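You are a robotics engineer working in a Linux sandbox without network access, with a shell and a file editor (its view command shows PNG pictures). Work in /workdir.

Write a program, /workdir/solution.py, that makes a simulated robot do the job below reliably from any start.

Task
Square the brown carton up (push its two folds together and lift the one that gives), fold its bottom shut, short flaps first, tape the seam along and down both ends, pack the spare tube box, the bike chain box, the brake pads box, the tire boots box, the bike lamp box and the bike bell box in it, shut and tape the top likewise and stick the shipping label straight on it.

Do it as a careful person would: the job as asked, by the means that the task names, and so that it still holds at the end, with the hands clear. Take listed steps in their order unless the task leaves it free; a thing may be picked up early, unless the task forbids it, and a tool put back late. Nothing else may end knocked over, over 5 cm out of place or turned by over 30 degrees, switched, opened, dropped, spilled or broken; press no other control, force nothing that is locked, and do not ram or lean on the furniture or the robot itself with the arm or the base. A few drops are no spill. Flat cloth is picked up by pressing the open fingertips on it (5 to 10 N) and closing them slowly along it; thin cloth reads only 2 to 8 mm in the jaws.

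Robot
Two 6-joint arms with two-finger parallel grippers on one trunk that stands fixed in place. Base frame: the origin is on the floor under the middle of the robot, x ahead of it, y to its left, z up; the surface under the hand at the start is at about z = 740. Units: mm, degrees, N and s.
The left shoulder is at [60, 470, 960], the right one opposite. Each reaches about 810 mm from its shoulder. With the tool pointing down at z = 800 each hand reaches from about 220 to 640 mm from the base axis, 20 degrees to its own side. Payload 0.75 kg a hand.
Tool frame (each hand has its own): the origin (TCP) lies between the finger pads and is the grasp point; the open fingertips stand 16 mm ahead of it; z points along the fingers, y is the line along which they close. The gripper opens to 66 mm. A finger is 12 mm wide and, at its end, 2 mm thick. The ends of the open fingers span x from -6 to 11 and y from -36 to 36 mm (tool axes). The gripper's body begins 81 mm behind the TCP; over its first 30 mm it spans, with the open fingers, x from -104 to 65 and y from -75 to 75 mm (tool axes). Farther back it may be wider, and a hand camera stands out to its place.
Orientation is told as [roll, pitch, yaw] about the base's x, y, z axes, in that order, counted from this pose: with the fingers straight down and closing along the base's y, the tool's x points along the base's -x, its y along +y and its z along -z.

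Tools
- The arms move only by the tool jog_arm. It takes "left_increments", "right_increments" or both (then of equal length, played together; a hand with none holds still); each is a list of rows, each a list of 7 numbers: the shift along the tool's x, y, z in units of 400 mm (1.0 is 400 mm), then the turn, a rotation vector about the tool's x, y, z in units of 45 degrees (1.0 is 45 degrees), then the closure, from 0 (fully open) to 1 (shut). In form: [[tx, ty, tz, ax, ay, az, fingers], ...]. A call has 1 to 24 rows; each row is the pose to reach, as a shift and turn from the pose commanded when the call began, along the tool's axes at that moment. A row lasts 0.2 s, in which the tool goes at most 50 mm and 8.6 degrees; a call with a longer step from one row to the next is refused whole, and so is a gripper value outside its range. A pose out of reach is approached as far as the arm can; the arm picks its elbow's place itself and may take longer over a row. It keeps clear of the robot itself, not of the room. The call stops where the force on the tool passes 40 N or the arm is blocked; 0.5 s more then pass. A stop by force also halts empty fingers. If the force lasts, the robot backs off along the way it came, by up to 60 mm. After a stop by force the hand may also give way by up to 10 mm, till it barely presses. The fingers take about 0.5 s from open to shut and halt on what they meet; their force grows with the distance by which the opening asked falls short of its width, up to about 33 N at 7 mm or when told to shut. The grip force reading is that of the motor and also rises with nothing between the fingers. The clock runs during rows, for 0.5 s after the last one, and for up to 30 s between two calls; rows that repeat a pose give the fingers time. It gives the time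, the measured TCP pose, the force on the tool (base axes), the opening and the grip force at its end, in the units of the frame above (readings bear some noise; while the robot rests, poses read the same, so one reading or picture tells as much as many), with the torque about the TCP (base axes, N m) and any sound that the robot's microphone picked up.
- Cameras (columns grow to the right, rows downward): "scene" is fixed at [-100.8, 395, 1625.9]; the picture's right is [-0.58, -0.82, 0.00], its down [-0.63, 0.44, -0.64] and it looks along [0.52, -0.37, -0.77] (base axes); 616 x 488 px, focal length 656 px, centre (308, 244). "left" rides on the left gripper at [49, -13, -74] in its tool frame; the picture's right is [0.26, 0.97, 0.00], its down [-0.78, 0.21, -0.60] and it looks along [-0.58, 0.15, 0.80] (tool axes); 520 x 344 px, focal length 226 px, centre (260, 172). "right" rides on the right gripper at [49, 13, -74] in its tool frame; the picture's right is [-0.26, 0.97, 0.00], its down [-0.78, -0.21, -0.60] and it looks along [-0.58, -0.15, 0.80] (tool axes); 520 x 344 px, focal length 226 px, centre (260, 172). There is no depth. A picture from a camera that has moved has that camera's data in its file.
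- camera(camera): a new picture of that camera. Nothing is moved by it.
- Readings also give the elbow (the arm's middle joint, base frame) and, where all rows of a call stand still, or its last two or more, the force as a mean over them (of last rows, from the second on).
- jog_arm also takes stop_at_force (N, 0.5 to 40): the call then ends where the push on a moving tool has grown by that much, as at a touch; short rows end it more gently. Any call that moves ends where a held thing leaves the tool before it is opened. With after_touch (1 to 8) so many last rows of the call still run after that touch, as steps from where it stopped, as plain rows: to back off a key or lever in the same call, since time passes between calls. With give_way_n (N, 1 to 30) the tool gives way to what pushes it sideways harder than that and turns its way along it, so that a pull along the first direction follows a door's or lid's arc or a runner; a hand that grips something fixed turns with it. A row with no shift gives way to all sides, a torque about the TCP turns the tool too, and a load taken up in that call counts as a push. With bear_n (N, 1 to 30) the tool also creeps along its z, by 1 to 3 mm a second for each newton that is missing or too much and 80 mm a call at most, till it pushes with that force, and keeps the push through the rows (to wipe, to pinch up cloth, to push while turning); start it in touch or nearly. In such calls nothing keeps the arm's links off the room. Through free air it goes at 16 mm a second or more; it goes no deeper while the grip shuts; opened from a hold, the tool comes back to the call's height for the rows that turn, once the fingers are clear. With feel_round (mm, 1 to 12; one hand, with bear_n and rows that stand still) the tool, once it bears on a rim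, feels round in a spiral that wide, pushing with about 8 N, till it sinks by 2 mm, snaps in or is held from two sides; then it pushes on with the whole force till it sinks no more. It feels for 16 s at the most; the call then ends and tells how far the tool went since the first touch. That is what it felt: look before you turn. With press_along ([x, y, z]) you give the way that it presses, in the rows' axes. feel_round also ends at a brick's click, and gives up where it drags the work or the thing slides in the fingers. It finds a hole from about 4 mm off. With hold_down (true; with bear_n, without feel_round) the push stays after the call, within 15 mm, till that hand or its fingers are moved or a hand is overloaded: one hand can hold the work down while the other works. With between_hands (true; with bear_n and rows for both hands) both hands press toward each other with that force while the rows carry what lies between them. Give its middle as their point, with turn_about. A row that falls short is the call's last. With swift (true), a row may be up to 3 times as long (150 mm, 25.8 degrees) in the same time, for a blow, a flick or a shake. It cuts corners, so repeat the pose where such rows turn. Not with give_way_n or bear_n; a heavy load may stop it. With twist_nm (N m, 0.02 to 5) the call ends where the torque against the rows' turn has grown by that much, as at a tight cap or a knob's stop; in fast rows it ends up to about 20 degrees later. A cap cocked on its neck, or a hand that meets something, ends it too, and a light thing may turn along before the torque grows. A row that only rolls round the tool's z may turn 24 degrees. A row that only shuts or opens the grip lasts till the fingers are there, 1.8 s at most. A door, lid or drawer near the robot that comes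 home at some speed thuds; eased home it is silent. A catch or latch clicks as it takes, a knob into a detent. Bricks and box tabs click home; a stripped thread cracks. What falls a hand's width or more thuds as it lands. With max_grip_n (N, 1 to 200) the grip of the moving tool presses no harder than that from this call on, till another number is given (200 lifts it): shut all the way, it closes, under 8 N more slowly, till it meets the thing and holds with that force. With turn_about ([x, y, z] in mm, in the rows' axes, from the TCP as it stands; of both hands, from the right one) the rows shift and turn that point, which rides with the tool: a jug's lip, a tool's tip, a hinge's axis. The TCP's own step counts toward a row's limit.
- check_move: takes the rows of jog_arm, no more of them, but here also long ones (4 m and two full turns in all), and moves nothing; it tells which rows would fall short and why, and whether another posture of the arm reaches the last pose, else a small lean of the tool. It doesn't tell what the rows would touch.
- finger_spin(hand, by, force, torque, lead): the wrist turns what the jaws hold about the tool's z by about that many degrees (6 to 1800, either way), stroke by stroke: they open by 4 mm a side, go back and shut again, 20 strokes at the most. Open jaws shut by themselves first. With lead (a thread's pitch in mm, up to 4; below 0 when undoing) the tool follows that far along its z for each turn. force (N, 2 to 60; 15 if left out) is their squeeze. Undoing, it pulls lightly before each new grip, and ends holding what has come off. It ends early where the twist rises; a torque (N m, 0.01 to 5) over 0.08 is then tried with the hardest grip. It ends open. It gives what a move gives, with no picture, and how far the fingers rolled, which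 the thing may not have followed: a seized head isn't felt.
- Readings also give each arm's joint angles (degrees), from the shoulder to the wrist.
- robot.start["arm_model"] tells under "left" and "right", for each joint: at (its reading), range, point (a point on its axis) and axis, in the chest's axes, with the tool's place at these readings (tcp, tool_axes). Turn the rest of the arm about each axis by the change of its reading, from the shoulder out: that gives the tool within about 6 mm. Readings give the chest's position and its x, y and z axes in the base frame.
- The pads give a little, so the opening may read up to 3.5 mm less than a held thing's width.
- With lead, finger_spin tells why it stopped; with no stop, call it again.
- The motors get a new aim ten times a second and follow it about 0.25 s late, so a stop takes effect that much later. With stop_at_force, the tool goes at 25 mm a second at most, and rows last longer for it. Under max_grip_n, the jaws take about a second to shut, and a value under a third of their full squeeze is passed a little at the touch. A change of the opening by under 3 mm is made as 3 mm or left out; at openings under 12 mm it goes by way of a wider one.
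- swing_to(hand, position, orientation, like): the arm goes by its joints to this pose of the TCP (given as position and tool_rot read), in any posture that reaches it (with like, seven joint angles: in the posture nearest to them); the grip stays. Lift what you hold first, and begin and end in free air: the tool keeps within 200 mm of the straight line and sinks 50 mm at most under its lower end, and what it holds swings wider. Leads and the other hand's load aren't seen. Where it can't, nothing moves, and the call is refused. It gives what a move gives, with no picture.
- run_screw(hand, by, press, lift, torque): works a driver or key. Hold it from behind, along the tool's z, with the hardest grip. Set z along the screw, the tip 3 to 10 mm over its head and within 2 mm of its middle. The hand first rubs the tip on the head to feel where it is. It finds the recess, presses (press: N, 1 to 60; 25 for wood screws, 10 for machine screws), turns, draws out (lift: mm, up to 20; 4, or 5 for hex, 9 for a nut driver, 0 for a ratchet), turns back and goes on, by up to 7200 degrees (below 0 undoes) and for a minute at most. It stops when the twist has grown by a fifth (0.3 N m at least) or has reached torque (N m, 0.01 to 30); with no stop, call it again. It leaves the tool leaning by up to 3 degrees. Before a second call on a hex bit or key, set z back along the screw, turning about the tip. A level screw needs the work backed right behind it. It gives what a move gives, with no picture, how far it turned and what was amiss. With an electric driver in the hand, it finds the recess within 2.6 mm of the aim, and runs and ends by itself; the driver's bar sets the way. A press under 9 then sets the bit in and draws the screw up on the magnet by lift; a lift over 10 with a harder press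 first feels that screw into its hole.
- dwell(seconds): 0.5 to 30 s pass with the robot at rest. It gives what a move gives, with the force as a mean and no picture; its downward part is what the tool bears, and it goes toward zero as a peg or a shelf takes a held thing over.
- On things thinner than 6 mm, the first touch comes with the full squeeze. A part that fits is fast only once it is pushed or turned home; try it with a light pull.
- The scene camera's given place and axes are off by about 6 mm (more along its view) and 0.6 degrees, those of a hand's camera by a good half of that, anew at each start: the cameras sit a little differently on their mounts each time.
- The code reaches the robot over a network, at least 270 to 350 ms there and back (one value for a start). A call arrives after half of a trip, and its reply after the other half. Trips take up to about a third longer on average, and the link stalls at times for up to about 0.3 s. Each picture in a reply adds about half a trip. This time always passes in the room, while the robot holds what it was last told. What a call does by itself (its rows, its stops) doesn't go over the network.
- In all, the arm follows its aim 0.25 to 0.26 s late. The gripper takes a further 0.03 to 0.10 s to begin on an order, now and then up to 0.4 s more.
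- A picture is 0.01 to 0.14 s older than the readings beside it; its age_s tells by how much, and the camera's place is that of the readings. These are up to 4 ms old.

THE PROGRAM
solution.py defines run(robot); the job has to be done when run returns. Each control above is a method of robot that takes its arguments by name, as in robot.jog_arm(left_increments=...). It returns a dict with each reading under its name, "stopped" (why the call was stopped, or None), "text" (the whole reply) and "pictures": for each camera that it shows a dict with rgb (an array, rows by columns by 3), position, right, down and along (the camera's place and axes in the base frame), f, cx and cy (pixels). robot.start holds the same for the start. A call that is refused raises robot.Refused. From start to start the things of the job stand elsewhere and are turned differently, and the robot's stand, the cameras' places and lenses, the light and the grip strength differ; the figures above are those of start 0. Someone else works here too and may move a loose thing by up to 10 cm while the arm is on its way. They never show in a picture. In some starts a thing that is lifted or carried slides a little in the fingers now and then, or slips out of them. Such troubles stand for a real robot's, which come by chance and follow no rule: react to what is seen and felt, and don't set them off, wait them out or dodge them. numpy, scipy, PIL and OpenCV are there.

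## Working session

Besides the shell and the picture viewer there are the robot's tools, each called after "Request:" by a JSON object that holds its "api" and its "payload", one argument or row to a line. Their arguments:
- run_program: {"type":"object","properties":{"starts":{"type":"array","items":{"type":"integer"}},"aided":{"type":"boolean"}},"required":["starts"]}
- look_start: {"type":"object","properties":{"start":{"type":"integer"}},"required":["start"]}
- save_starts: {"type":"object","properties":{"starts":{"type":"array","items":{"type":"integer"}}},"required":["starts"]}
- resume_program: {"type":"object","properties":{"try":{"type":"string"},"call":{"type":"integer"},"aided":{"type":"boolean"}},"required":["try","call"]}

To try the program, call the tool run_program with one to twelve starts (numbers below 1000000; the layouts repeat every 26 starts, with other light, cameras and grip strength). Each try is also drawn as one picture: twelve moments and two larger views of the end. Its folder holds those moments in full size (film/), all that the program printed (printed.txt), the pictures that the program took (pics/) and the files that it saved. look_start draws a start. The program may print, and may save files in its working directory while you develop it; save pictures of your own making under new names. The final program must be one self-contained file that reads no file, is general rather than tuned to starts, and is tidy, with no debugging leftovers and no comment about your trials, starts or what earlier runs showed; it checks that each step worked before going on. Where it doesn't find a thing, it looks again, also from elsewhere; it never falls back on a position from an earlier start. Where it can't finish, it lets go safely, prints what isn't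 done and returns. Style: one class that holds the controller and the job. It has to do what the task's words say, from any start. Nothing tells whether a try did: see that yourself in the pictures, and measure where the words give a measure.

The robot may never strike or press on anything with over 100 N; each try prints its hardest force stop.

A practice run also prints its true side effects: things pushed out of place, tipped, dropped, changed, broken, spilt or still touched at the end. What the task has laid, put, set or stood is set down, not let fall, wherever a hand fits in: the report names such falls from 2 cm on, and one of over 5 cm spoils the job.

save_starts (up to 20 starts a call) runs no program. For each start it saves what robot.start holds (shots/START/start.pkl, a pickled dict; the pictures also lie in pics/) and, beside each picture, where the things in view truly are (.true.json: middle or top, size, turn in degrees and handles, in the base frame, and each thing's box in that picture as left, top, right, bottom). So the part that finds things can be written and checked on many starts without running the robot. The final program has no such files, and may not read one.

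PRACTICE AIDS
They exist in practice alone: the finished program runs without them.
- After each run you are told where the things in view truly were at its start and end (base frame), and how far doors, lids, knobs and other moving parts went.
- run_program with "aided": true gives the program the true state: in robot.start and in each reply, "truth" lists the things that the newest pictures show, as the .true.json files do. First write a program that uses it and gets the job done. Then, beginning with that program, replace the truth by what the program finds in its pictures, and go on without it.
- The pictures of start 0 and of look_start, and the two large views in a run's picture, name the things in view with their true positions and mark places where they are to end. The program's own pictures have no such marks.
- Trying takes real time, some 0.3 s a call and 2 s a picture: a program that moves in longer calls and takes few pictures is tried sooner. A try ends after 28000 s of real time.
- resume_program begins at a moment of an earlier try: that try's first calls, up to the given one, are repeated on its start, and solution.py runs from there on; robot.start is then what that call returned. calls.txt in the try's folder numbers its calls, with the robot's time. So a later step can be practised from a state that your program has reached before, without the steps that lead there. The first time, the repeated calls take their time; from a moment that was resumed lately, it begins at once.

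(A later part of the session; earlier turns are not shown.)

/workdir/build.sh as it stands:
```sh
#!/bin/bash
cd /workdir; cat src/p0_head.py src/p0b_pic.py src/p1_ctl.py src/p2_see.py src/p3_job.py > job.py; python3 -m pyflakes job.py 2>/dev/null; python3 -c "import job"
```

```bash
cd /workdir && cat cfg.json && ./build.sh && wc -l job.py src/*.py && cat solution.py && ls runs | tail -12 && cat sum.sh
```

```text
{"resume":"074_start8/tip","until":"tape1","tries":1}
  2040 job.py
   408 src/p0_head.py
   204 src/p0b_pic.py
   280 src/p1_ctl.py
   338 src/p2_see.py
   810 src/p3_job.py
  4080 total
import sys; sys.path.insert(0,"/workdir")
from devjob import run
073_start21
073_start7
073_start8
074_start0
074_start21
074_start3
074_start4
074_start5
074_start6
074_start7
074_start8
075_start8
#!/bin/bash
# usage: sum.sh NNN : one-glance summary of each try of that run
for R in $(ls -dv runs/$1_*); do echo "$(basename $R): $(grep SAVED $R/log.txt | tail -1)"; grep -E 'TROUBLE|FAILED' $R/log.txt | cut -c1-${W:-230} | sed 's/^/    /'; done
```

```bash
cd /workdir && cat src/p3_job.py | head -520
```

```text
    # ----------------------------------------------------------------------------------------- handling the carton

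    def set_carton(self, carton, flaps=None):
        """Notes the carton's pose and the angles of its upper flaps."""
        self.carton, self.flaps = carton, self.flaps if flaps is None else np.array(flaps, float)
        flaps = [flap_block(carton, out, angle) for out, angle in zip(SIDES, self.flaps)]
        load = [block(self.inside() @ T, [0, 0, 0], BOXES[name]) for name, T in self.packed.items()]
        self.things.update(zip(CARTON, (wall_blocks(carton, self.depth), flaps[:2], flaps[2:], load)))

    def set_flaps(self, axis, angle):
        self.set_carton(self.carton, np.where(np.dot(SIDES, axis), angle, self.flaps))

    def pair(self, axis):
        """The angles of the two upper flaps that face along this axis."""
        return self.flaps[np.dot(SIDES, axis) != 0]

    def inside(self):
        """The carton's frame that the boxes' places are given in."""
        return facing(self.carton, X - Y)

    def sides(self, axis):
        """Which of the carton's two sides along this axis each hand takes."""
        left = axis if (self.carton[:3, :3] @ axis)[1] > 0 else -axis
        return {'left': left, 'right': -left}

    def approach(self, planner, closure):
        """Brings both hands up to the carton by planner()'s plans; anew, if it has been moved meanwhile."""
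        certain = False
        for _ in range(5):
            plans, was = planner(), self.flat if self.carton is None else self.carton
            self.set_grip(closure)
            self.both(plans)
            if certain or self.carton_stays():
                return plans
            certain = alike(was, self.find_carton(), 6, 3)
        raise RuntimeError('the carton does not stay in its place')

    def plan_carry(self, frames, axis, depth, along=0):
        plans, carton = {}, [b for name in CARTON for b in self.things[name]]
        for hand, out in self.sides(axis).items():
            ways, aside = {}, along * (out @ axis)
            for swing, flip in itertools.product(range(-180, 180, 15), (1, -1)):
                stops = [(frames[0], 30), *((frame, 0) for frame in frames), (frames[-1], 30)]
                grip = on_wall(frames[0], out, depth, swing, flip, 0, aside, self.skew)
                if grip[2, 2] < 0.1 and distance(place(grip, hand_shape(hand, 0, 25)), carton) > 1:
                    ways[swing, flip] = [on_wall(T, out, depth, swing, flip, off, aside, self.skew) for T, off in stops]
            plans[hand] = self.plan(hand, ways, self.world(*CARTON))
            plans[hand].frames, plans[hand].out = frames, out
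        return plans

    def carry(self, planner, force):
        """Squeezes the carton between the fingertips and takes it through the frames that planner() has chosen."""
        plans = self.approach(planner, 1)
        first, *_, last = plans['left'].frames

        def squeeze(part, frame, newtons, **pace):
            outward = {hand: frame[:3, :3] @ plan.out for hand, plan in plans.items()}
            self.go({hand: plan.path[part] for hand, plan in plans.items()}, rate=4,
                    push={hand: -newtons * outward[hand] for hand in HANDS}, **pace)
            if sum(self.lag(hand) @ outward[hand] for hand in HANDS) > 20:
                raise RuntimeError('the carton is not between the hands')

        squeeze(1, first, 0, speed=6)
        squeeze(1, first, force, rows=3)
        self.doubt = last
        squeeze(slice(2, -2), last, force, speed=12)
        squeeze(-2, last, force, speed=10, hold=2)
        self.set_carton(last)
        self.doubt = first
        squeeze(-2, last, 0, rows=3)
        squeeze(-1, last, 0, speed=10)
        if self.find_carton()[:3, 2] @ last[:3, 2] < 0.5:
            raise RuntimeError('the carton has not turned with the hands')

    def plan_slide(self, goal):
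        """The longest part of the way to the goal that one easy grip can do."""
        goal = facing(goal, self.carton[:3, 0])
        options = []
        for part, along in itertools.product((1, 0.7, 0.45), (0, 30, -30, 55, -55)):
            frames = [blend(self.carton, goal, u) for u in np.linspace(0, part, 6)]
            for axis in (X, Y):
                if abs((frames[3][:3, :3] @ axis)[1]) > 0.45:
                    with contextlib.suppress(RuntimeError):
                        plans = self.plan_carry(frames, axis, 40, along)
                        options.append((min(plan.score for plan in plans.values()), plans))
                        if options[-1][0] > 6:
                            return plans
        if not options:
            raise RuntimeError('the hands find no grip to slide the carton')
        return max(options, key=lambda option: option[0])[1]

    def fitness(self, carton, planner):
        """How well the carton would stand there: clear of other things and of the edge, and with easy plans."""
        was = self.carton
        self.set_carton(carton)
        try:
            footing = carton[0, 3] - self.edge - max(np.abs(carton[0, :2]) * [70, 85])
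            hull = np.vstack([place(T, shell(*np.c_[-half, half], 25)) for name in CARTON for T, half in self.things[name]])
            score = min(footing, distance(hull, self.world(*CARTON, 'table', 'drop')))
            return min([score] + [plan.score for plan in planner().values()]) if score > 0 else score
        except RuntimeError:
            return -20
        finally:
            self.set_carton(was)

    def slide_for(self, planner, ys, yaws):
        """Slides the standing carton to a place that suits planner()'s plans; the first y and yaw are preferred."""
        goal, best = self.carton, self.fitness(self.carton, planner) + 6
        for i, j, k in sorted(np.ndindex(len(ys), len(yaws), 4), key=sum):
            if best > 14:
                break
            x = max(400, self.edge + max(np.abs(cos_sin(yaws[j])) * [100, 118])) + (0, -12, -24, 20)[k]
            spot = pose([x, ys[i], self.carton[2, 3]], rz(yaws[j]))
            goal, best = max((goal, best), (spot, self.fitness(spot, planner)), key=lambda option: option[1])
        for _ in range(7):
            if alike(self.carton, goal, 5, 2) or self.fitness(self.carton, planner) > min(8, best - 3):
                return
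            self.carry(lambda: self.plan_slide(goal), 8 if self.packed else 4)
        raise RuntimeError('the carton does not slide to its place')

    def plan_tip(self, y, depth):
        """To lift the carton by its ends, at its centre of mass, tip it forward by a quarter turn and set it down."""
        now = self.carton
        middle = place(now, -depth * Z)
        corners = shell((-HALF_W, HALF_W), (-HALF_L, HALF_L), (-self.depth, self.rise()), 300)
        about = now[:3, :3] @ self.sides(Y)['left']
        turned = [turn(now, rot(about * angle), middle) for angle in np.linspace(0, 90, 10)]
        sunk = [TABLE - place(frame, corners)[:, 2].min() for frame in turned]
        over = np.array([self.station, y, middle[2]]) - middle
        frames = [now] + [shift(frame, over * i / 9 + Z * (max(sunk) + 12)) for i, frame in enumerate(turned)]
        frames.append(shift(turned[-1], over + Z * sunk[-1]))
        return self.plan_carry(frames, Y, depth)

    def stand_up(self):
        """Tips the lying carton so that its bottom is up."""
        if self.carton[2, 2] < 0.5:
            self.carry(lambda: self.plan_tip(-36, WALL / 2), 10)

    def turn_over(self):
        """Tips the carton twice more, onto its taped bottom."""
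        planner = functools.partial(self.plan_tip, -13, 62)
        if self.carton[2, 2] > 0.5:
            self.slide_for(planner, (-13, -35, 10), (0,))
        while self.carton[2, 2] > -0.5:
            self.carry(planner, 10)
        self.depth, self.skew = WALL + 4, -self.skew
        self.set_carton(self.carton @ pose(-WALL * Z, ry(180)), np.zeros(4))

    def plan_splay(self):
        plans = {}

        def pinch(out, angle, reach, side, flip):
            return flap_frame(self.carton, out, angle) @ pose([reach, 0, 0], rz(side) @ axes(-X, flip * Y))

        for hand, out in self.sides(X).items():
            now = self.pair(X)[int(out[0] < 0)]
            marks = [(now, 125), *((angle, 70) for angle in np.linspace(now, -80, 8)), (-48, 70), (-48, 115)]
            ways = {way: [pinch(out, *mark, *way) for mark in marks]
                    for way in itertools.product(range(-45, 46, 15), (1, -1))}
            plans[hand] = self.plan(hand, ways, self.world('long flaps'), 40)
        return plans

    def splay(self):
        """Pinches the long flaps by their edges and bends them out till they stay so, to give the hand room."""
        plans = self.approach(self.plan_splay, 0.4)
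        self.go({hand: plan.path[1] for hand, plan in plans.items()}, 8)
        self.go(grip={hand: 1 for hand in HANDS}, hold=4)
        for i in range(2, 9):
            self.go({hand: plan.path[i] for hand, plan in plans.items()}, 6, 3)
        self.wait(30)
        self.go({hand: plan.path[-2] for hand, plan in plans.items()}, 6, 3)
        self.go(grip={hand: 0.4 for hand in HANDS}, hold=3)
        self.go({hand: plan.path[-1] for hand, plan in plans.items()}, 8)
        self.set_flaps(X, SPLAYED)
        self.find_carton()
        if max(self.pair(X)) > -25:
            raise RuntimeError('the long flaps do not stay open')

    def rise(self):
        """How far the upper flaps stand over the rim."""
        return 3 if min(self.flaps) > 75 else FLAP * cos_sin(np.abs(self.flaps).min())[0]

    def plan_drag(self):
        """To drag the flat carton to where the fingers have most room beside its folds."""
        blocks = self.world('table', 'flat', 'drop', 'back', 'wall')
        fingers = np.vstack([place(T, hand_shape(hand, 0, 0)) for _, *shape in ((0, 2, 0, 0, (29, 26), 8), *SQUARING[1:8:2])
                             for hand, T in on_folds(np.eye(4), *shape).items()])
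        fingers, sheet = fingers[fingers[:, 2] < 90], shell((-131, 131), (-275, 115), (0, 12), 26)

        def room(flat):
            return min(distance(place(flat, fingers), blocks), 18)

        def merit(goal):
            way = min(distance(place(frame, sheet), blocks) for frame in between(self.flat, goal, 4))
            return room(goal) + 2 * min(way, 5) - abs(yaw_of(goal)) / 3 - norm(goal[:2, 3] - [self.station, 35]) / 20

        goal = max((pose([self.station + x, y, TABLE], rz(yaw)) for x in range(-15, 46, 15) for y in range(-20, 81, 8)
                    for yaw in range(-15, 16, 5)), key=merit)
        frames, plans = [self.flat, *between(self.flat, goal, 4)], {}
        for hand, y in (('left', 60), ('right', -110)):
            ways = {}
            for yaw, tilt, flip in itertools.product(range(-60, 61, 20), (10, 45), (1, -1)):
                on = touching(np.array([0, y, 10]), Z, chisel(rz(yaw) @ Y * -SIDE[hand], tilt, flip))
                ways[yaw, tilt, flip] = [shift(frames[0] @ on, 40 * Z), *(f @ on for f in frames), shift(goal @ on, 40 * Z)]
            plans[hand] = self.plan(hand, ways, self.world('flat'))
            plans[hand].goal = goal
            plans[hand].needed = room(self.flat) < min(5, room(goal) - 6) or not alike(self.flat, goal, 30, 12)
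        return plans

    def make_room(self):
        """Drags the flat carton under the fingertips till its folds lie free and square to the robot."""
        for _ in range(4):
            if not self.plan_drag()['left'].needed:
                return
            plans = self.approach(self.plan_drag, 1)
            self.go({hand: plan.path[1] for hand, plan in plans.items()}, 6)
            self.go(push={hand: -7 * Z for hand in HANDS}, rows=3)
            self.go({hand: plan.path[2:-1] for hand, plan in plans.items()}, 6, 2,
                    push={hand: 3 * unit(plan.path[-1][:3, 3] - plan.path[0][:3, 3]) - 7 * Z for hand, plan in plans.items()})
            self.go({hand: shift(self.aim(hand), self.lag(hand) * [1.5, 1.5, 0]) for hand in HANDS}, 3)
            self.go(push={hand: np.zeros(3) for hand in HANDS}, rows=3)
            self.go({hand: plan.path[-1] for hand, plan in plans.items()}, 10)
            self.set_flat(plans['left'].goal)
            self.find_carton()

    def push_folds(self):
        """Pushes the folds together, lifts the right one, and bends the walls past square till they stay square."""
        opened = max(2, self.opened)
        tilts = [np.interp(opened, (45, 60, 75, 85), both) for both in ((29, 29, 34, 45), (26, 33, 42, 48))]

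        def planner():
            near, last = on_folds(self.flat, opened, 0, 0, tilts, 8), on_folds(self.flat, 90, 0, 70, (47, 55))
            return {hand: self.plan(hand, {0: [shift(near[hand], 70 * Z), near[hand], last[hand]]}, [], least=-10)
                    for hand in HANDS}

        def move(force, *shape):
            goal = on_folds(flat, *shape)
            line = unit(place(goal['left'], TIP) - place(goal['right'], TIP))
            self.go(goal, 8, 3, push={'left': -force * line, 'right': force * line})
            if (self.lag('left') - self.lag('right')) @ line > 14:
                raise RuntimeError('a finger has slipped off its fold')

        self.approach(planner, 1)
        flat, along, near = self.flat, self.flat[:3, 1], on_folds(self.flat, opened, 0, 0, tilts, 8)
        self.opened = opened
        self.go({hand: shift(near[hand], 20 * Z) for hand in HANDS}, 15)
        self.go(near, 6)
        self.go(on_folds(flat, opened, 0, 0, tilts), 3)
        if opened < 5:
            for force in (8, 13, 17):
                self.go(on_folds(flat, 2), push={'left': -force * along, 'right': force * along}, rows=3)
                self.go(on_folds(flat, 5), rows=3)
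            self.go(on_folds(flat, 14), 4)
        for stage in SQUARING:
            if stage[1] > opened:
                move(*stage)
        self.wait(30)
        for angle, rocked, tilt in ((125, 28, 55), (110, 13, 55), (100, 4, 51), (90, 0, 47), (75, 0, 47)):
            move(0, angle, rocked, 70, (tilt, 55))
        self.set_flat(shift(flat, -70 * along), 90)
        self.go({'left': [shift(self.aim('left'), 12 * along), shift(self.aim('left'), 30 * along + 100 * Z)],
                 'right': shift(self.aim('right'), -25 * along + 40 * Z)}, 12)

    def square_up(self):
        if self.opened < 78:
            if not self.opened:
                self.make_room()
            self.push_folds()
            self.find_carton()
        if self.opened < 78:
            raise RuntimeError('the carton does not stay square')
        del self.things['flat']
        self.skew = self.opened - 90
        self.set_carton(self.flat @ pose([-WALL / 2, -80 * cos_sin(self.opened)[0], HALF_W], axes(-X, Z)))

    def fold_marks(self, axis):
        """Stage by stage: the flap's angle, the inner finger's distance from the hinge, the hand's tilt, gap and stand-off."""
        short = axis is Y
        first, last = min(*self.pair(axis), 30), (148 if self.packed else 162) if short else 90
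        marks = [(angle, 70 + min(angle, 0) / 5, np.interp(angle, [-50, 0, 45], [82, 68, 44]), 64, off)
                 for angle, off in ((first, 45), (first, 4), *((a, 0) for a in (-30, -10, 10, 20, 32, 45) if a > first))]
        for angle in (*range(45, last - 4, 15), last):
            reach = np.interp(angle, [60, 120], [68, 38])
            marks.append((angle, reach, np.interp(angle, [45, 90, 130, 160], [43, 30, 12, -8]) if short else 45, 0, 0))
        return marks

    def plan_fold(self, axis):
        """Till the first flaps brace the walls, the fingers must not slide on them: they touch squarely, rubber first."""
        plans, limp = {}, axis is Y and not self.packed
        for hand, out in self.sides(axis).items():
            inward, ways = -self.carton[:3, :3] @ out, {}
            for side, flip in itertools.product(range(-32, 33, 8), (1, -1)):
                ways[side, flip] = []
                for angle, reach, tilt, gap, off in self.fold_marks(axis):
                    flap, R = flap_frame(self.carton, out, angle), chisel(inward, tilt, flip) @ ry(side)
                    if limp and gap:
                        flap = shift(flap, self.carton[:3, :3] @ truing(out, self.skew))
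                        R = chisel(inward, tilt + (45 - angle) / 5, flip) @ ry(min(side, -4))
                    T = touching(place(flap, [reach, 0, 1.5]), flap[:3, 2], R, off)
                    ways[side, flip].append(T @ pose([0, -flip * gap / 2, 0]))
            plans[hand] = self.plan(hand, ways, self.world('walls', 'load', 'short flaps', *(['long flaps'] if out[0] else [])))
        return plans

    def fold(self, axis):
        """Folds a pair of flaps in and holds them; the short ones go far in, so that they stay under the long ones.

        While the creases are stiff the hands are open: their lower fingers keep the carton between them.
        """
        short, planner = axis is Y, functools.partial(self.plan_fold, axis)

        def bear(i, more=0):
            angle, reach, *_ = marks[i]
            force = more + (1000 if short else 1550) * np.interp(angle, [-30, 10, 30, 60], [0.1, 0.25, 0.25, 0.2]) / reach
            inward = {hand: -flap_frame(self.carton, out, angle)[:3, 2] for hand, out in self.sides(axis).items()}
            self.go({hand: plan.path[i] for hand, plan in plans.items()}, 6, push={hand: force * inward[hand] for hand in HANDS})
            return max(self.lag(hand) @ inward[hand] for hand in HANDS) < 10

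        if self.packed:
            self.slide_for(planner, (0, -25, 25), (-40, -25, 0) if short else (-52, -58, -48))
        else:
            self.slide_for(planner, *(((-25, 0, -50), (0, -15, 15)) if short else ((-105, -80, -50, -20), (50, 56, 62, 45))))
        plans, marks = self.approach(planner, 0), self.fold_marks(axis)
        self.go({hand: plan.path[1] for hand, plan in plans.items()}, 10)
        for i in range(2, len(marks)):
            if marks[i][3] < marks[i - 1][3]:
                if not any(bear(i - 1, more) for more in (0, 2, 4, 6)):
                    raise RuntimeError('a flap does not give')
                self.go(grip={hand: 1 for hand in HANDS})
            bear(i)
        self.wait(30)
        self.set_flaps(axis, TUCKED if short else FOLDED)
        self.go({hand: [T for T, mark in zip(plan.path, marks) if not mark[3]][-2::-1] for hand, plan in plans.items()}, 8,
                push={hand: np.zeros(3) for hand in HANDS})
        self.go({hand: self.aim(hand) @ pose([0, 0, -70]) for hand in HANDS}, 15)
        self.find_carton()
        if min(self.pair(axis)) < (78 if short else 38):
            raise RuntimeError('a flap does not stay folded')

    def shut(self):
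        """Folds the short flaps in, then the long ones over them."""
        if min(self.pair(Y)) < 78:
            if max(self.pair(X)) > 14:
                self.slide_for(self.plan_splay, (0, 25, -25), (-50, 50))
                self.splay()
            self.fold(Y)
        self.fold(X)

    # ------------------------------------------------------------------------------------------------- packing

    def set_box(self, name, box):
        self.boxes[name], self.things[name] = box, [block(box, [0, 0, 0], BOXES[name])]

    def plan_box(self, name, goal, over):
        """The grip that suits both the box where it lies and its goal: the plans for taking it and setting it down.

        A box that is hard to reach is taken askew; it turns into line as the fingers shut.
        """
        length, width, _ = BOXES[name]
        blocks, options = self.world(name, 'table', 'drop'), []
        for skews, lean, along in itertools.product(([0], [-12, 12]), (0, 8, 14, 20, 26, 35, 45), (0, 0.1, 0.2, -0.2)):
            if any(skews) and max([0] + [option[0] for option in options]) > 4:
                break
            grip = box_grip(name, lean, along * length)
            grips = {(end, skew): moved(self.boxes[name], [0, 0, end]) @ turn(grip, rz(skew), grip[:3, 3])
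                     for end in (0, 180) for skew in skews}
            with contextlib.suppress(RuntimeError):
                take = self.plan('left', {key: [shift(T, 90 * Z + 25 * T[:3, 0]), T] for key, T in grips.items()}, blocks, 66, 12)
                put = self.plan('left', {0: [shift(goal @ grip, over * Z), goal @ grip]}, blocks, width + 8, 12)
                options.append((min(put.score, take.score) - abs(along) * length / 4 - max(skews) / 4, take, put))
        if not options:
            raise RuntimeError(f'there is no way to move the {name}')
        return max(options, key=lambda option: option[0])

    def hover(self, name, goal, over):
        """Brings the open hand close over the box, looking at it on the way. Gives the plans for moving it."""
        see = functools.partial(self.see_box, name)
        for _ in range(4):
            was, (_, take, put) = self.boxes[name], self.plan_box(name, goal, over)
            self.set_grip(0, 'left')
            self.travel('left', take.q)
            self.find(name, see, 'left', [self.shoot('left')])
            if alike(was, self.boxes[name], 8, 5):
                take.path = [self.boxes[name] @ inv(was) @ T for T in take.path]
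                self.travel('left', take.q)
                self.go({'left': shift(take.path[1], 35 * Z)}, 20)
                if self.box_stays(name):
                    return take, put
                self.go({'left': take.path[0]}, 20)
        raise RuntimeError(f'the {name} does not stay in its place')

    def move_box(self, name, goal, over):
        arm, width, (take, put) = self.arms['left'], BOXES[name][1], self.hover(name, goal, over)

        def check():
            if abs(self.gap('left') + 1 - width) > 5:
                raise RuntimeError(f'the {name} is not in the fingers')

        def set_down(plan):
            if self.gap('left') > 10:
                self.go({'left': shift(plan.path[1], 25 * Z)}, 12)
                self.go({'left': plan.path[1]}, 4, hold=1)
            arm.cargo = arm.load = None
            self.go(grip={'left': 1 - (width + 8) / 66}, hold=4, max_grip_n=200)
            self.go({'left': shift(self.aim('left'), 30 * Z)}, 6)

        self.go({'left': take.path[1]}, 6, hold=1)
        self.go(grip={'left': 1}, hold=7, max_grip_n=12)
        held = inv(self.where('left')) @ self.boxes[name]
        try:
            check()
            arm.cargo, arm.load = place(held, shell(*np.outer(BOXES[name], [-0.5, 0.5]), 20)), (0.12, held[:3, 3])
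            del self.things[name]
            self.go({'left': shift(take.path[1], 90 * Z)}, 12)
            check()
            self.travel('left', put.q)
            self.confirm_carton('right')
            check()
            set_down(put)
        except RuntimeError:
            if self.gap('left') > 10 and not alike(self.aim('left'), take.path[1], 100, 10):
                self.travel('left', take.q)
            set_down(take)
            self.set_box(name, self.boxes[name])
            raise
        self.go({'left': shift(put.path[1], 60 * Z)}, 20)
        arrived = self.share_of(BOX_PAINTS[name], self.shoot('left'), box_parts(name, goal)) > 0.1
        self.go({'left': put.path[0]}, 20)
        if not arrived:
            raise RuntimeError(f'the {name} is not where it was set down')

    def ease_of_box(self, name, start, goal, over):
        """The score of moving a box from start to goal."""
        was, self.boxes[name] = self.boxes[name], start
        try:
            return self.plan_box(name, goal, over)[0]
        except RuntimeError:
            return -20
        finally:
            self.boxes[name] = was

    def bring_nearer(self, name):
        """Sets a box down where a grip that suits its place in the carton can take it."""
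        blocks, shape = self.world(name, 'table', 'drop'), shell(*np.outer(BOXES[name], [-0.5, 0.5]), 20)
        spots = [pose([x, y, TABLE + BOXES[name][2] / 2], rz(yaw)) for x in self.station + np.arange(-30, 150, 30)
                 for y in range(170, 500, 30) for yaw in (0, -30)]
        for spot in sorted(spots, key=lambda T: abs(T[0, 3] - 450) / 20 - min(distance(place(T, shape), blocks), 45))[:25]:
            if self.ease_of_box(name, spot, *self.berth(name)) > 4 and self.ease_of_box(name, self.boxes[name], spot, 90) > -15:
                self.move_box(name, spot, 90)
                self.set_box(name, spot)
                return

    def berth(self, name):
        """Where a box is let go in the carton, and from how far above it comes; at the ends the hand has to lean."""
        (x, y, floor), (_, width, height) = STOWAGE[name], BOXES[name]
        tilt = 25 * np.sign(y)
        c, s = cos_sin(abs(tilt))
        return self.inside() @ pose([x, y, floor + 1.5 + height / 2 * c + width / 2 * s], rx(tilt)), 85 - floor

    def stow(self, name):
        if self.ease_of_box(name, self.boxes[name], *self.berth(name)) < 2:
            self.bring_nearer(name)
        self.move_box(name, *self.berth(name))
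        self.packed[name] = pose(STOWAGE[name] + BOXES[name][2] / 2 * Z)
        self.set_carton(self.carton)
        self.check_box(name)

    def open_up(self):
        def planner():
            plans = self.plan_splay()
            splayed = [flap_block(self.carton, out, SPLAYED * abs(out[0])) for out in (X, -X, Y, -Y)] + self.things['walls']
            for name, box in self.boxes.items():
                ways = {end: [moved(box, [0, 0, end]) @ box_grip(name, 8, 0)] for end in (0, 180)}
                plans[name, 'put'] = self.plan('left', {0: [self.berth(name)[0] @ box_grip(name, 8, 0)]}, [])
                if distance(box[None, :3, 3], splayed) < 150 and box[0, 3] < 540:
                    plans[name, 'take'] = self.plan('left', ways, splayed, 66)
            return plans

        self.slide_for(planner, (0, 25, -25, 50), (-50, -45, -55))
        self.splay()

    # -------------------------------------------------------------------------------------------------- taping

    def plan_gun(self):
        """The right arm's postures high over, just over and on the handle of the gun as it lies."""
        blocks, best = self.world('gun', 'table', 'drop'), SimpleNamespace(score=-2, postures=None)
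        for skew in sorted(range(-15, 16, 3), key=abs):
            for q in inverse('right', self.gun @ gun_grip(40, GRIP_X, GRIP_Z, skew)):
                if best.score < 16 - abs(skew) / 3:
                    postures = [nudged('right', q, by * Z - back * self.gun[:3, 0]) for by, back in ((170, 10), (60, 15))] + [q]
                    room = min(distance(place(forward('right', p), hand_shape('right', 56, 0)), blocks) for p in postures)
                    score = min(1.5 * room, 16) - abs(skew) / 3
                    if score > best.score and room > 2 and spare_range(np.array(postures) - self.arms['right'].offset) > 5:
                        best = SimpleNamespace(score=score, postures=postures)
        if best.postures is None:
            raise RuntimeError('the tape gun is out of reach')
        return best

    def drag_gun(self, goal):
        """Drags the gun over the table by its handle till it lies there."""
        for _ in range(4):
            if alike(self.gun, goal, 15, 10):
                return
            frames, ways = [self.gun, *between(self.gun, goal, 3)], {}
            for (lean, x), end in itertools.product(((30, -55), (15, -55), (0, -62), (-15, -85)), (0, 180)):
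                grips = [moved(frame @ gun_grip(lean, x, 0), [0, 0, end]) for frame in frames]
                ways[lean, end] = [shift(grips[0], 70 * Z), *grips, shift(grips[-1], 140 * Z)]
            plan = self.plan('right', ways, self.world('gun', 'table', 'drop'), 46, 0)
            self.set_grip(0.3, 'right')
            self.travel('right', plan.q)
            self.go({'right': plan.path[1]}, 6, hold=1)
            self.go(grip={'right': 1}, hold=5)
            self.go({'right': plan.path[2:-1]}, 5, 3, hold=1)
            self.go(grip={'right': 0.3}, hold=5)
            self.go({'right': plan.path[-1]}, 12)
            self.set_grip(0, 'right')
            self.gun = goal
            self.find_gun()
        raise RuntimeError('the tape gun does not slide to its place')

    def take_gun(self):
```

```bash
cd /workdir && sed -n '520,820p' src/p3_job.py
```

```text
    def take_gun(self):
        """Grips the gun's handle close to the roll, so that its end comes to rest under the hand, and lifts it."""
        was = self.gun
        self.set_grip(0, 'right')
        self.travel('right', self.plan_gun().postures[0])
        self.find_gun()
        self.gun_home = self.gun
        try:
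            self.plan_gun()
        except RuntimeError:
            self.drag_gun(was)
        high, over, on = self.plan_gun().postures
        self.set_grip(0.15, 'right')
        self.travel('right', high)
        self.bend('right', over, 20)
        if self.share_of('red', self.shoot('right'), [place(self.gun, gun_parts()[1])]) < 0.3:
            raise RuntimeError('the tape gun has been moved')
        self.bend('right', on, 6)
        self.go(grip={'right': 1}, hold=5)
        self.hold_gun(HELD)
        del self.things['gun']
        self.rack = high, over, on
        self.bend('right', over, 6)
        self.bend('right', high, 14)
        self.look_at_gun()

    def put_gun_back(self):
        """Lays the gun down the way it was lifted, and sees to it that it lies where it was found."""
        high, over, on = self.rack
        if self.gap('right') > 10:
            self.travel('right', high)
            self.bend('right', over, 14)
            self.bend('right', on, 5)
        self.hold_gun(None)
        self.go(grip={'right': 0.15}, hold=5)
        if self.aim('right')[2, 3] < TABLE + 60:
            self.bend('right', over, 10)
        self.things['gun'] = gun_blocks(self.gun)
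        self.travel('right', high)
        self.set_grip(0, 'right')
        self.find_gun()
        self.drag_gun(self.gun_home)

    def hold_gun(self, held):
        """Notes the gun's pose in the right hand's frame."""
        arm, self.held = self.arms['right'], held
        if held is None:
            arm.load, arm.contact, arm.cargo = None, TIP, None
            return
        arm.load, arm.contact = (0.3, place(held, [10, 0, 0])), place(held, ROLLER)
        arm.cargo = np.vstack([place(T, shell(*np.c_[-half, half], 20)) for T, half in gun_blocks(held)])

    def seam(self):
        """The frame on the shut carton whose y runs along the seam to the left."""
        return shift(facing(self.carton, X), 1.5 * Z)

    def on_seam(self, y, z, nod):
        """The right hand with the gun's roller at that place along and over the seam."""
        top = self.seam()
        return gun_pose(place(top, [0, y, z]), top[:3, 1], nod) @ inv(HELD if self.held is None else self.held)

    def plan_tape(self):
        """The gun's course, and how the left hand holds the long flaps down ahead of it and beside it."""
        top, blocks = self.seam(), self.world(*CARTON)
        ahead = {(tilt, y): [tip_at(place(top, [0, y + back, z]), fork(-top[:3, 1], tilt))
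                             for back, z in ((60, 70), (0, 80), (0, 3))] for tilt, y in ((25, 90), (35, 90), (45, 90), (48, 98))}
        beside = {(y, yaw, flip): [touching(place(top, [52, y, 0]), Z, chisel(rz(yaw) @ -top[:3, 0], 47, flip), off)
                                   for off in (50, 0)] for y in (-30, 0, 30) for yaw in range(0, 61, 15) for flip in (1, -1)}
        plans = {'gun': self.plan('right', {0: [self.on_seam(*mark) for mark in COURSE]}, self.world(*CARTON, 'gun'), least=-4)}
        for name, ways, gap, marks in (('ahead', ahead, 66, COURSE[:1]), ('beside', beside, 0, COURSE[5:8])):
            hands = dense([self.on_seam(*mark) for mark in marks])[::2]
            other = [b for T, q in zip(hands, trace('right', hands, plans['gun'].q))
                     for b in arm_blocks('right', q) + gun_blocks(T @ HELD)]
            plans[name] = self.plan('left', ways, blocks + other, gap)
        return plans

    def press_top(self, plan, closure):
        """The left hand bears on the long flaps."""
        self.set_grip(closure, 'left')
        self.travel('left', plan.q)
        self.go({'left': plan.path[1:]}, 8)
        self.go(push={'left': -14 * Z}, rows=3)

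    def tape(self):
        """Lays one strip up the far end, along the seam and down the near end, and cuts it there."""
        top, plans = self.seam(), self.plan_tape()
        along = top[:3, 1]

        def roll(marks, forward, down, speed=5):
            self.go({'right': [self.on_seam(*mark) for mark in marks]}, speed, 3, push={'right': forward * along - down * Z})
            self.feel_gun()
            return place(inv(top) @ self.where('right') @ self.held, ROLLER)

        self.park('left')
        self.travel('right', plans['gun'].q)
        self.confirm_carton('left')
        self.press_top(plans['ahead'], 0)
        self.set_flaps(X, 90)
        self.sounds.clear()
        for force in (10, 11, 13):
            roll(COURSE[1:2], 0, 0, 15)
            self.look_at_gun()
            roll(COURSE[2:3], 0, 0, 3)
            roll(COURSE[2:3], force, 0)
            if self.heard('rip'):
                break
        else:
            raise RuntimeError('the tape does not stick')
        roll([(-END, 2, FAR - 4)], force, -2)
        roll([(-END, 14, FAR - 10)], 4, -2, 3)
        roll([(-END + 6, 20, 20), (-104, 18, 15)], 0, 0, 3)
        self.look_at_gun()
        for y in range(-104, -78, 5):
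            if roll([(y, 17, 15)], 0, 0, 3)[1] > -106 and roll([(y + 4, 12, 8)], 2, 10, 2)[1] > -106:
                break
        else:
            raise RuntimeError('the roller does not get over the edge')
        if roll([(-30, 12, -8)], 2, 10)[1] < -50 or self.heard('snap'):
            raise RuntimeError('the tape does not run along the seam')
        held = self.aim('left')
        self.go({'left': shift(held, 15 * Z)}, 5, push={'left': np.zeros(3)})
        self.go({'left': [shift(held, 50 * along + 25 * Z), shift(held, 100 * along + 60 * Z)]}, 15)
        self.press_top(plans['beside'], 1)
        roll([(20, 12, -20)], 2, 11)
        roll([(60, 12, -30)], 2, 11)
        roll([(100, 12, -40)], 1, 12)
        roll([(HALF_L - 4, 12, -42)], 0, 12, 3)
        roll([(HALF_L - 2, 13, -48)], 0, 0, 1)
        roll([(HALF_L + 4, 15, NEAR)], 0, 0, 3)
        roll([(END + 4, 8, NEAR)], 0, 0, 3)
        roll([(END + 2, -4, NEAR)], 0, 0, 3)
        laid = self.heard('rip')
        roll([(END, -5, NEAR)], -9, 0, 1)
        _, y, z = roll([(END, -20, NEAR)], -9, 1)
        last = -20 - (TAB + z - 1.15 * (END - y))
        roll([(END, last, NEAR)], -9, 1, 3)
        whole = not self.heard('snap')
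        for nod in (-50, -45, -40, -35, -30, -25):
            roll([(END + max(0, nod + 38) * 0.4, last + 5, nod)], -5, 0)
        roll(COURSE[9:], 0, 0, 10)
        self.go({'left': plans['beside'].path[0]}, 10, push={'left': np.zeros(3)})
        if not (whole and self.heard('rip') > laid > 11):
            raise RuntimeError('the tape has not run off the roll all the way')

    # ------------------------------------------------------------------------------------------------ the label

    def plan_peel(self):
        label = self.label
        ahead, ways = label[:3, 0], {}
        for dip, side, flip in itertools.product((25, 35, 40), range(-60, 61, 10), (1, -1)):
            R = rot(dip * label[:3, 1]) @ rz(side) @ chisel(ahead, 90, flip)
            grip = tip_at(place(label, [-LABEL[0] / 2 + 12, 0, 0]), R)
            ways[dip, side, flip] = [shift(grip, up * Z - back * ahead)
                                     for back, up in ((16, 45), (16, 0), (0, 0), (0, 12), (0, 30), (10, 55), (20, 90), (20, 140))]
        for dip, side, least in ((35, 0, 8), (35, 20, 8), (35, 40, 6), (40, 60, 4), (40, 60, 0)):
            with contextlib.suppress(RuntimeError):
                some = {key: way for key, way in ways.items() if key[0] <= dip and abs(key[1]) <= side}
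                return self.plan('right', some, self.world('feeder', 'label'), 24, least=least)
        raise RuntimeError('the label is out of reach')

    def take_label(self):
        """Pinches the label's free end and peels it off its feeder."""
        for _ in range(4):
            was = self.label
            shot = self.face('right', was[:3, 3], [[x, y, -1] for x in (0, 0.5, 1) for y in (-0.5, 0)], 260)
            self.find('label', self.see_label, 'right', [shot])
            if alike(was, self.label, 8, 4):
                break
        plan = self.plan_peel()
        self.set_grip(0.62, 'right')
        self.travel('right', plan.q)
        self.go({'right': plan.path[1:3]}, 5, hold=1)
        self.go({'right': plan.path[3]}, 6, grip={'right': 0.85})
        self.go(grip={'right': 1}, hold=4)
        self.go({'right': plan.path[4:]}, 4)
        del self.things['label']
        self.pinch = label_grip(*plan.key[1:])
        self.arms['right'].cargo = place(inv(self.pinch), np.vstack(label_parts() + label_parts(10, 6)))

    def plan_stick(self, pinch):
        """The right hand's arc that lays the label down from its far end, and the left hand's way of pressing it."""
        spot, blocks = self.seam() @ pose([LABEL_X, 0, 0]), self.world(*CARTON)
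        arc = [spot @ pose(LABEL[0] / 2 * Y - 101 * rx(-angle) @ Y) @ pinch for angle in (40, 30, 20, 12, 5)]
        ways = {(yaw, flip): [spot @ touching(y * Y, Z, chisel(rz(yaw) @ -Y, 47, flip), off)
                              for y, off in ((44, 50), (44, 0), (-44, 0))]
                for yaw in (-30, -15, 0, 15, 30) for flip in (1, -1)}
        return {'left': self.plan('left', ways, blocks), 'right': self.plan('right', {0: [shift(arc[0], 50 * Z), *arc]}, blocks)}

    def lay_label(self):
        """Brings the label over the carton, turns it into line with the seam and lays it down."""
        arm = self.arms['right']
        self.travel('right', self.plan_stick(self.pinch)['right'].q)
        hanging = self.look_at_label(self.where('right') @ inv(self.pinch))
        if hanging is None:
            arm.cargo = None
            raise RuntimeError('the label is not in the fingers')
        self.pinch = inv(hanging) @ self.where('right')
        self.confirm_carton('left')
        plans = self.plan_stick(self.pinch)
        self.travel('right', plans['right'].q)
        self.go({'right': plans['right'].path[1]}, 5)
        arm.cargo = None
        self.go({'right': plans['right'].path[2:]}, 3)
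        return plans['left']

    def press_label(self, plan):
        """Holds the label down while the right hand lets go of it, and presses it on all over."""
        spot, held = self.seam() @ pose([LABEL_X, 0, 0]), self.aim('right')
        dabs = [(0, 44), (0, 22), (0, 0), (0, -22), (0, -44), (26, -44), (-26, -44), (-26, 0), (26, 0), (26, 44), (-26, 44)]
        self.set_grip(1, 'left')
        self.travel('left', plan.q)
        for i, (x, y) in enumerate(dabs):
            on = touching(place(spot, [x, y, 0]), Z, plan.path[0][:3, :3])
            self.go({'left': shift(on, 14 * Z)}, 12)
            self.go({'left': on}, 4)
            self.go(push={'left': -9 * Z}, rows=3, hold=2)
            if i == 0:
                self.go(grip={'right': 0.85}, hold=4)
                self.go({'right': [shift(held, -30 * spot[:3, 1]), shift(held, -70 * spot[:3, 1] + 30 * Z)]}, 4)
                self.park('right')
            self.go({'left': shift(on, 14 * Z)}, 5, push={'left': np.zeros(3)})
        self.go({'left': shift(on, 60 * Z)}, 12)

    def check_label(self):
        shots = self.watch()
        self.find('carton', self.see_carton, 'left', shots)
        spot = self.seam() @ pose([LABEL_X, 0, 0], rz(90))
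        label, _ = self.locate(shots, corners([block(np.eye(4), [0, 0, 0], [*LABEL, 0.4])]), ['white'], spot[2, 3], spot)
        self.note_fit('stuck', _, [yaw_of(label) - yaw_of(spot), *(label - spot)[:2, 3]] if _ else [0])
        if label is None or abs(wrap(yaw_of(label) - yaw_of(spot), 180)) > 6 or norm((label - spot)[:2, 3]) > 25:
            raise RuntimeError('the label does not lie straight on the carton')

    # ----------------------------------------------------------------------------------------------------- the job

    def seal(self):
        self.slide_for(lambda: {**self.plan_tape(), 'take': self.plan_gun()}, (-120, -135, -105, -150), (45, 40, 50, 35))
        self.take_gun()
        self.tape()
        self.park('left')
        self.put_gun_back()
        self.find_carton()
        if min(self.pair(X)) < 78:
            raise RuntimeError('the tape does not hold the flaps down')
        self.set_carton(self.carton, [TUCKED, TUCKED, 90, 90])

    def stick_label(self):
        if self.arms['right'].cargo is None:
            pinch = label_grip(*self.plan_peel().key[1:])
            self.slide_for(lambda: self.plan_stick(pinch), (-40, -80, 0), (0, 20, -20, 40))
            self.take_label()
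        self.press_label(self.lay_label())

    def retreat(self):
        """Stops pushing, lets go of the carton, puts the gun back, and draws both hands clear."""
        self.go(push={hand: np.zeros(3) for hand in HANDS}, rows=3)
        for hand, arm in self.arms.items():
            if arm.cargo is None and self.room(hand, arm.q, self.world()) < 40:
                self.set_grip(min(arm.grip, 0.85), hand)
                with contextlib.suppress(RuntimeError):
                    self.bend(hand, nudged(hand, arm.q, 45 * Z - 55 * self.aim(hand)[:3, 2]), 10)
        self.park('left')
        if self.held is not None:
            self.put_gun_back()
        self.park()

    def attempt(self, step, tries=4):
        """Does a step; if it goes wrong, draws back, looks at the carton and begins it again."""
        for _ in range(tries - 1):
            try:
                return step()
            except RuntimeError as trouble:
                self.trouble(trouble)
                self.retreat()
                self.find_carton()
        return step()

    def steps_of_job(self):
        yield 'survey', self.survey
        yield 'square', self.square_up
        yield 'tip', self.stand_up
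        yield 'shut1', self.shut
        yield 'tape1', self.seal
        yield 'over', self.turn_over
        yield 'open', self.open_up
        for name in STOWAGE:
            yield name.split()[1], functools.partial(self.stow, name)
        yield 'look', self.find_carton
        yield 'shut2', self.shut
        yield 'tape2', self.seal
        yield 'label', self.stick_label
        yield 'check', self.check_label
```

```bash
cd /workdir && cat devjob.py | head -170; echo '{"resume":"074_start8/tip","tries":3}' > cfg.json
```

```text
import pickle, os, sys, time, traceback, json
import job
from job import *
np.set_printoptions(precision=1, suppress=True, linewidth=200)
I4=np.eye(4)
SKIP=('last_truth','robot','reading','logf','truth','n','verbose','t0')
class Dev(Packer):
    def __init__(s,robot,state=None):
        s.logf=open('log.txt','a'); s.n=0; s.truth={}; s.verbose=1; s.t0=time.time(); s.frame=I4; s.tag=''; s.done=[]
        if 'left_position' not in robot.start: robot.start=robot.dwell(seconds=.5); s.n=1
        super().__init__(robot); s.note(robot.start)
        if state:
            st=pickle.load(open('/workdir/runs/'+state+'.pkl','rb')); s.n+=st.pop('calls'); fresh=s.arms; s.__dict__.update(st); s.log('resumed',state)
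            for h in HANDS: s.arms[h]=SimpleNamespace(**{**vars(fresh[h]),**vars(s.arms[h])})
    def log(s,*a): print(*a,file=s.logf,flush=True)
    def state(s): return dict({k:v for k,v in s.__dict__.items() if k not in SKIP},calls=s.n)
    def save(s,name):
        pickle.dump(s.state(),open(name+'.pkl','wb')); s.log('SAVED',name,'call',s.n,'t %d real %d'%(s.reading['t'],time.time()-s.t0))
    def note(s,r):
        for t in r.get('truth',[]): s.truth[t['name']]=t
    def call(s,name,**k):
        s.n+=1
        if name!='camera' and s.truth.get('_seen'): s.truth={}
        try: r=super().call(name,**k)
        except s.robot.Refused as e: s.n-=1; name=='swing_to' or s.log('  refused',name,e); raise
        s.note(r)
        if r.get('heard') and name!='jog_arm': s.log('  heard',name,r['heard'])
        if name=='camera':
            s.truth['_seen']={'name':''}; s.last_truth=s.truth
            cam=k['camera']; pickle.dump(dict(pic=r['pictures'][cam],r={k:v for k,v in s.reading.items() if k not in('pictures','truth')},truth=r.get('truth'),cam=cam,tag=s.tag or s.stack(),state=s.state()),open('shot_%04d_%s.pkl'%(s.n,cam),'wb'))
        return r
    def stack(s):
        f=sys._getframe(1); out=[]
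        while f:
            if f.f_code.co_filename.endswith('/job.py') and f.f_code.co_name not in ('shoot','<lambda>','<listcomp>','attempt','watch','send','follow','go','call'): out.append(f.f_code.co_name)
            f=f.f_back
        return '<'.join(out[:2])
    def status(s,h):
        if h=='right' and s.held is not None and s.carton is not None:
            return 'roller[%d %d %d]'%tuple(np.round(place(inv(s.seam())@s.where(h)@s.held,ROLLER)))+'g%.1f'%s.gap(h)+' T%.2f'%norm(s.reading['right_ft_torque'])
        A,C=s.where(h),s.aim(h); f=lambda v:' '.join('%d'%round(x) for x in v)
        return '%s[%s]e[%s]F[%s]'%(h[0],f(place(A,TIP)),f(A[:3,3]-C[:3,3]),f(s.reading[h+'_wrist_force']))+('g%.1f'%s.gap(h) if 0.2<s.gap(h)<64 else '')
    def send(s,steps,options):
        k=len(s.sounds)
        try: return super().send(steps,options)
        finally:
            if s.verbose: s.log('#%d'%s.n,s.stack().split('<')[0],*[s.status(h) for h in steps],*s.sounds[k:])
    def trouble(s,e): s.log('TROUBLE',s.n,str(e)[:150],[f.name for f in traceback.extract_tb(e.__traceback__) if f.filename.endswith('/job.py')][1:5]); s.see('trouble')
    def note_fit(s,a,share,x): s.log('   fit',s.stack(),a,'%.2f'%share,np.array(x))
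    def approach(s,*a):
        r=super().approach(*a); s.log('  plans',s.stack(),{h:(p.key,round(p.score)) for h,p in r.items()}); return r
    def slide_for(s,planner,*a):
        super().slide_for(planner,*a); s.log('  at %d,%d,%d = %d'%(*s.carton[:2,3],wrap(yaw_of(s.carton),180),s.fitness(s.carton,planner)))
    def angles(s):
        return ' '.join('%s=%d'%(''.join(w[0] if w!='back' else 'k' for w in n.split()[2:]),t['now']) for n,t in sorted(s.truth.items()) if 'now' in t)
    def true_carton(s,S=None):
        S=s.carton if S is None else S
        P=np.array([t['pivot'] if 'flap' in n else t['centre'] for n,t in s.truth.items() if n.startswith('brown carton') and 'inside' not in n])
        if S is None or len(P)<3: return None
        P=place(s.frame,P)
        M=np.array([o*(81.5 if o[0] else 116.5)+Z*z for o in (X,-X,Y,-Y) for z in ((0,-50.5,-101) if o[0] else (-3.5,-50.5,-97.5))]); c=place(S,-50.5*Z)
        f=lambda x:turn(shift(S,[x[0],x[1],x[3]]),rz(x[2]),c+[x[0],x[1],0])
        def res(x):
            D=P[:,None]-place(f(x),M); return D[np.arange(len(P)),norm(D,axis=2).argmin(1)].ravel()
        r=min((least_squares(res,[0,0,a,0]) for a in (0,-25,25)),key=lambda r:r.cost); return f(r.x),r.x,np.sqrt(np.mean(r.fun**2))
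    def cmp(s,name,T,period=180,turn=0):
        t=s.truth.get(name)
        if t and T is not None: s.log('  true',name,'off',place(s.frame,t['centre'])[:2]-T[:2,3],'%.1f'%wrap(t['yaw']+turn+yaw_of(s.frame)-yaw_of(T),period),'z',t['centre'][2],'tilt',t.get('tilt'))
    def find_carton(s):
        was=s.flat if s.carton is None else s.carton
        r=super().find_carton(); s.log('  carton',r[:3,3],'from expected',r[:2,3]-was[:2,3],'%.1f'%wrap(rotvec(r[:3,:3]@was[:3,:3].T)[2],180))
        if s.carton is None: s.cmp('brown carton',s.flat,180,90); s.log('  opened %.1f'%s.opened,s.angles())
        else: c=s.true_carton(); s.log('  true',s.angles(),'' if c is None else 'off %s %.1f'%(c[1],c[2]),'| seen skew %.1f'%s.skew,s.flaps)
        return r
    def survey(s):
        super().survey(); t=s.truth.get('brown carton')
        if t: s.frame=s.flat@inv(pose([*t['centre'][:2],TABLE],rz(t['yaw']+90)))
        s.log('  offsets',*[a.offset for a in s.arms.values()],'edge',s.edge,'flat',s.flat[:2,3],'%.0f'%yaw_of(s.flat))
    def see_box(s,n,shots): r=super().see_box(n,shots); r and s.cmp(n,s.boxes[n]); return r
    def see_gun(s,shots): r=super().see_gun(shots); r and s.cmp('red tape gun',s.gun); return r
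    def see_label(s,shots): r=super().see_label(shots); r and s.cmp('shipping label',s.label,180,90); return r
    def see(s,tag='',cam='scene',*what):
        s.tag=tag; s.call('camera',camera=cam); s.tag=''
        c=s.true_carton(); g=s.truth.get('red tape gun'); G=s.held is not None and s.where('right')@s.held
        s.log('  see',s.n,tag,s.angles() if s.held is None else ' '.join(a for a in s.angles().split() if 'f' in a and a[0] in 'kf'),'' if c is None else 'off %s %.1f'%(c[1],c[2]),*(['gun',G[:3,:3].T@(place(s.frame,g['centre'])-G[:3,3]),'%.1f'%(g['tilt']-np.degrees(np.arccos(G[2,2])))] if g and s.held is not None else []),*[(n,s.truth[n]['centre'],s.truth[n]['yaw'],s.truth[n]['tilt']) for n in s.truth if any(w in n for w in what)])
    def debug(s,tag):
        if tag=='carried': s.see(tag,'left')
        elif CFG.get('debug'): s.see(tag,'scene')
        if s.stack().startswith('stick_label'): s.see(tag,'left'); s.see(tag,'right')
    if not hasattr(Packer,'look_at_gun'):
        def look_at_gun(s):
            for c in ('right','left','scene'): s.see('gun',c)
    if not hasattr(Packer,'check_box'):
        def check_box(s,n):
            s.truth=s.last_truth
            for m in BOXES:
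                t=s.truth.get(m)
                if t and m in s.packed: B=s.inside()@s.packed[m]; s.log('  in',m,place(inv(B)@s.frame,t['centre']),round(wrap(t['yaw']-yaw_of(B),180)),t['tilt'],t['foot_top_z'])
CFG=json.load(open('/workdir/cfg.json'))
def run(robot):
    d=Dev(robot,CFG.get('resume'))
    try:
        for name,step in d.steps_of_job():
            if name in d.done: continue
            d.log('==',name); d.attempt(step,CFG.get('tries',4)); d.done.append(name); d.save(name)
            if name==CFG.get('until'): break
    except Exception:
        e=sys.exc_info()[1]; d.log('FAILED',d.n,repr(e)[:200],['%s:%d'%(f.name,f.lineno) for f in traceback.extract_tb(e.__traceback__) if f.filename.endswith('/job.py')]); d.see('failed')
```

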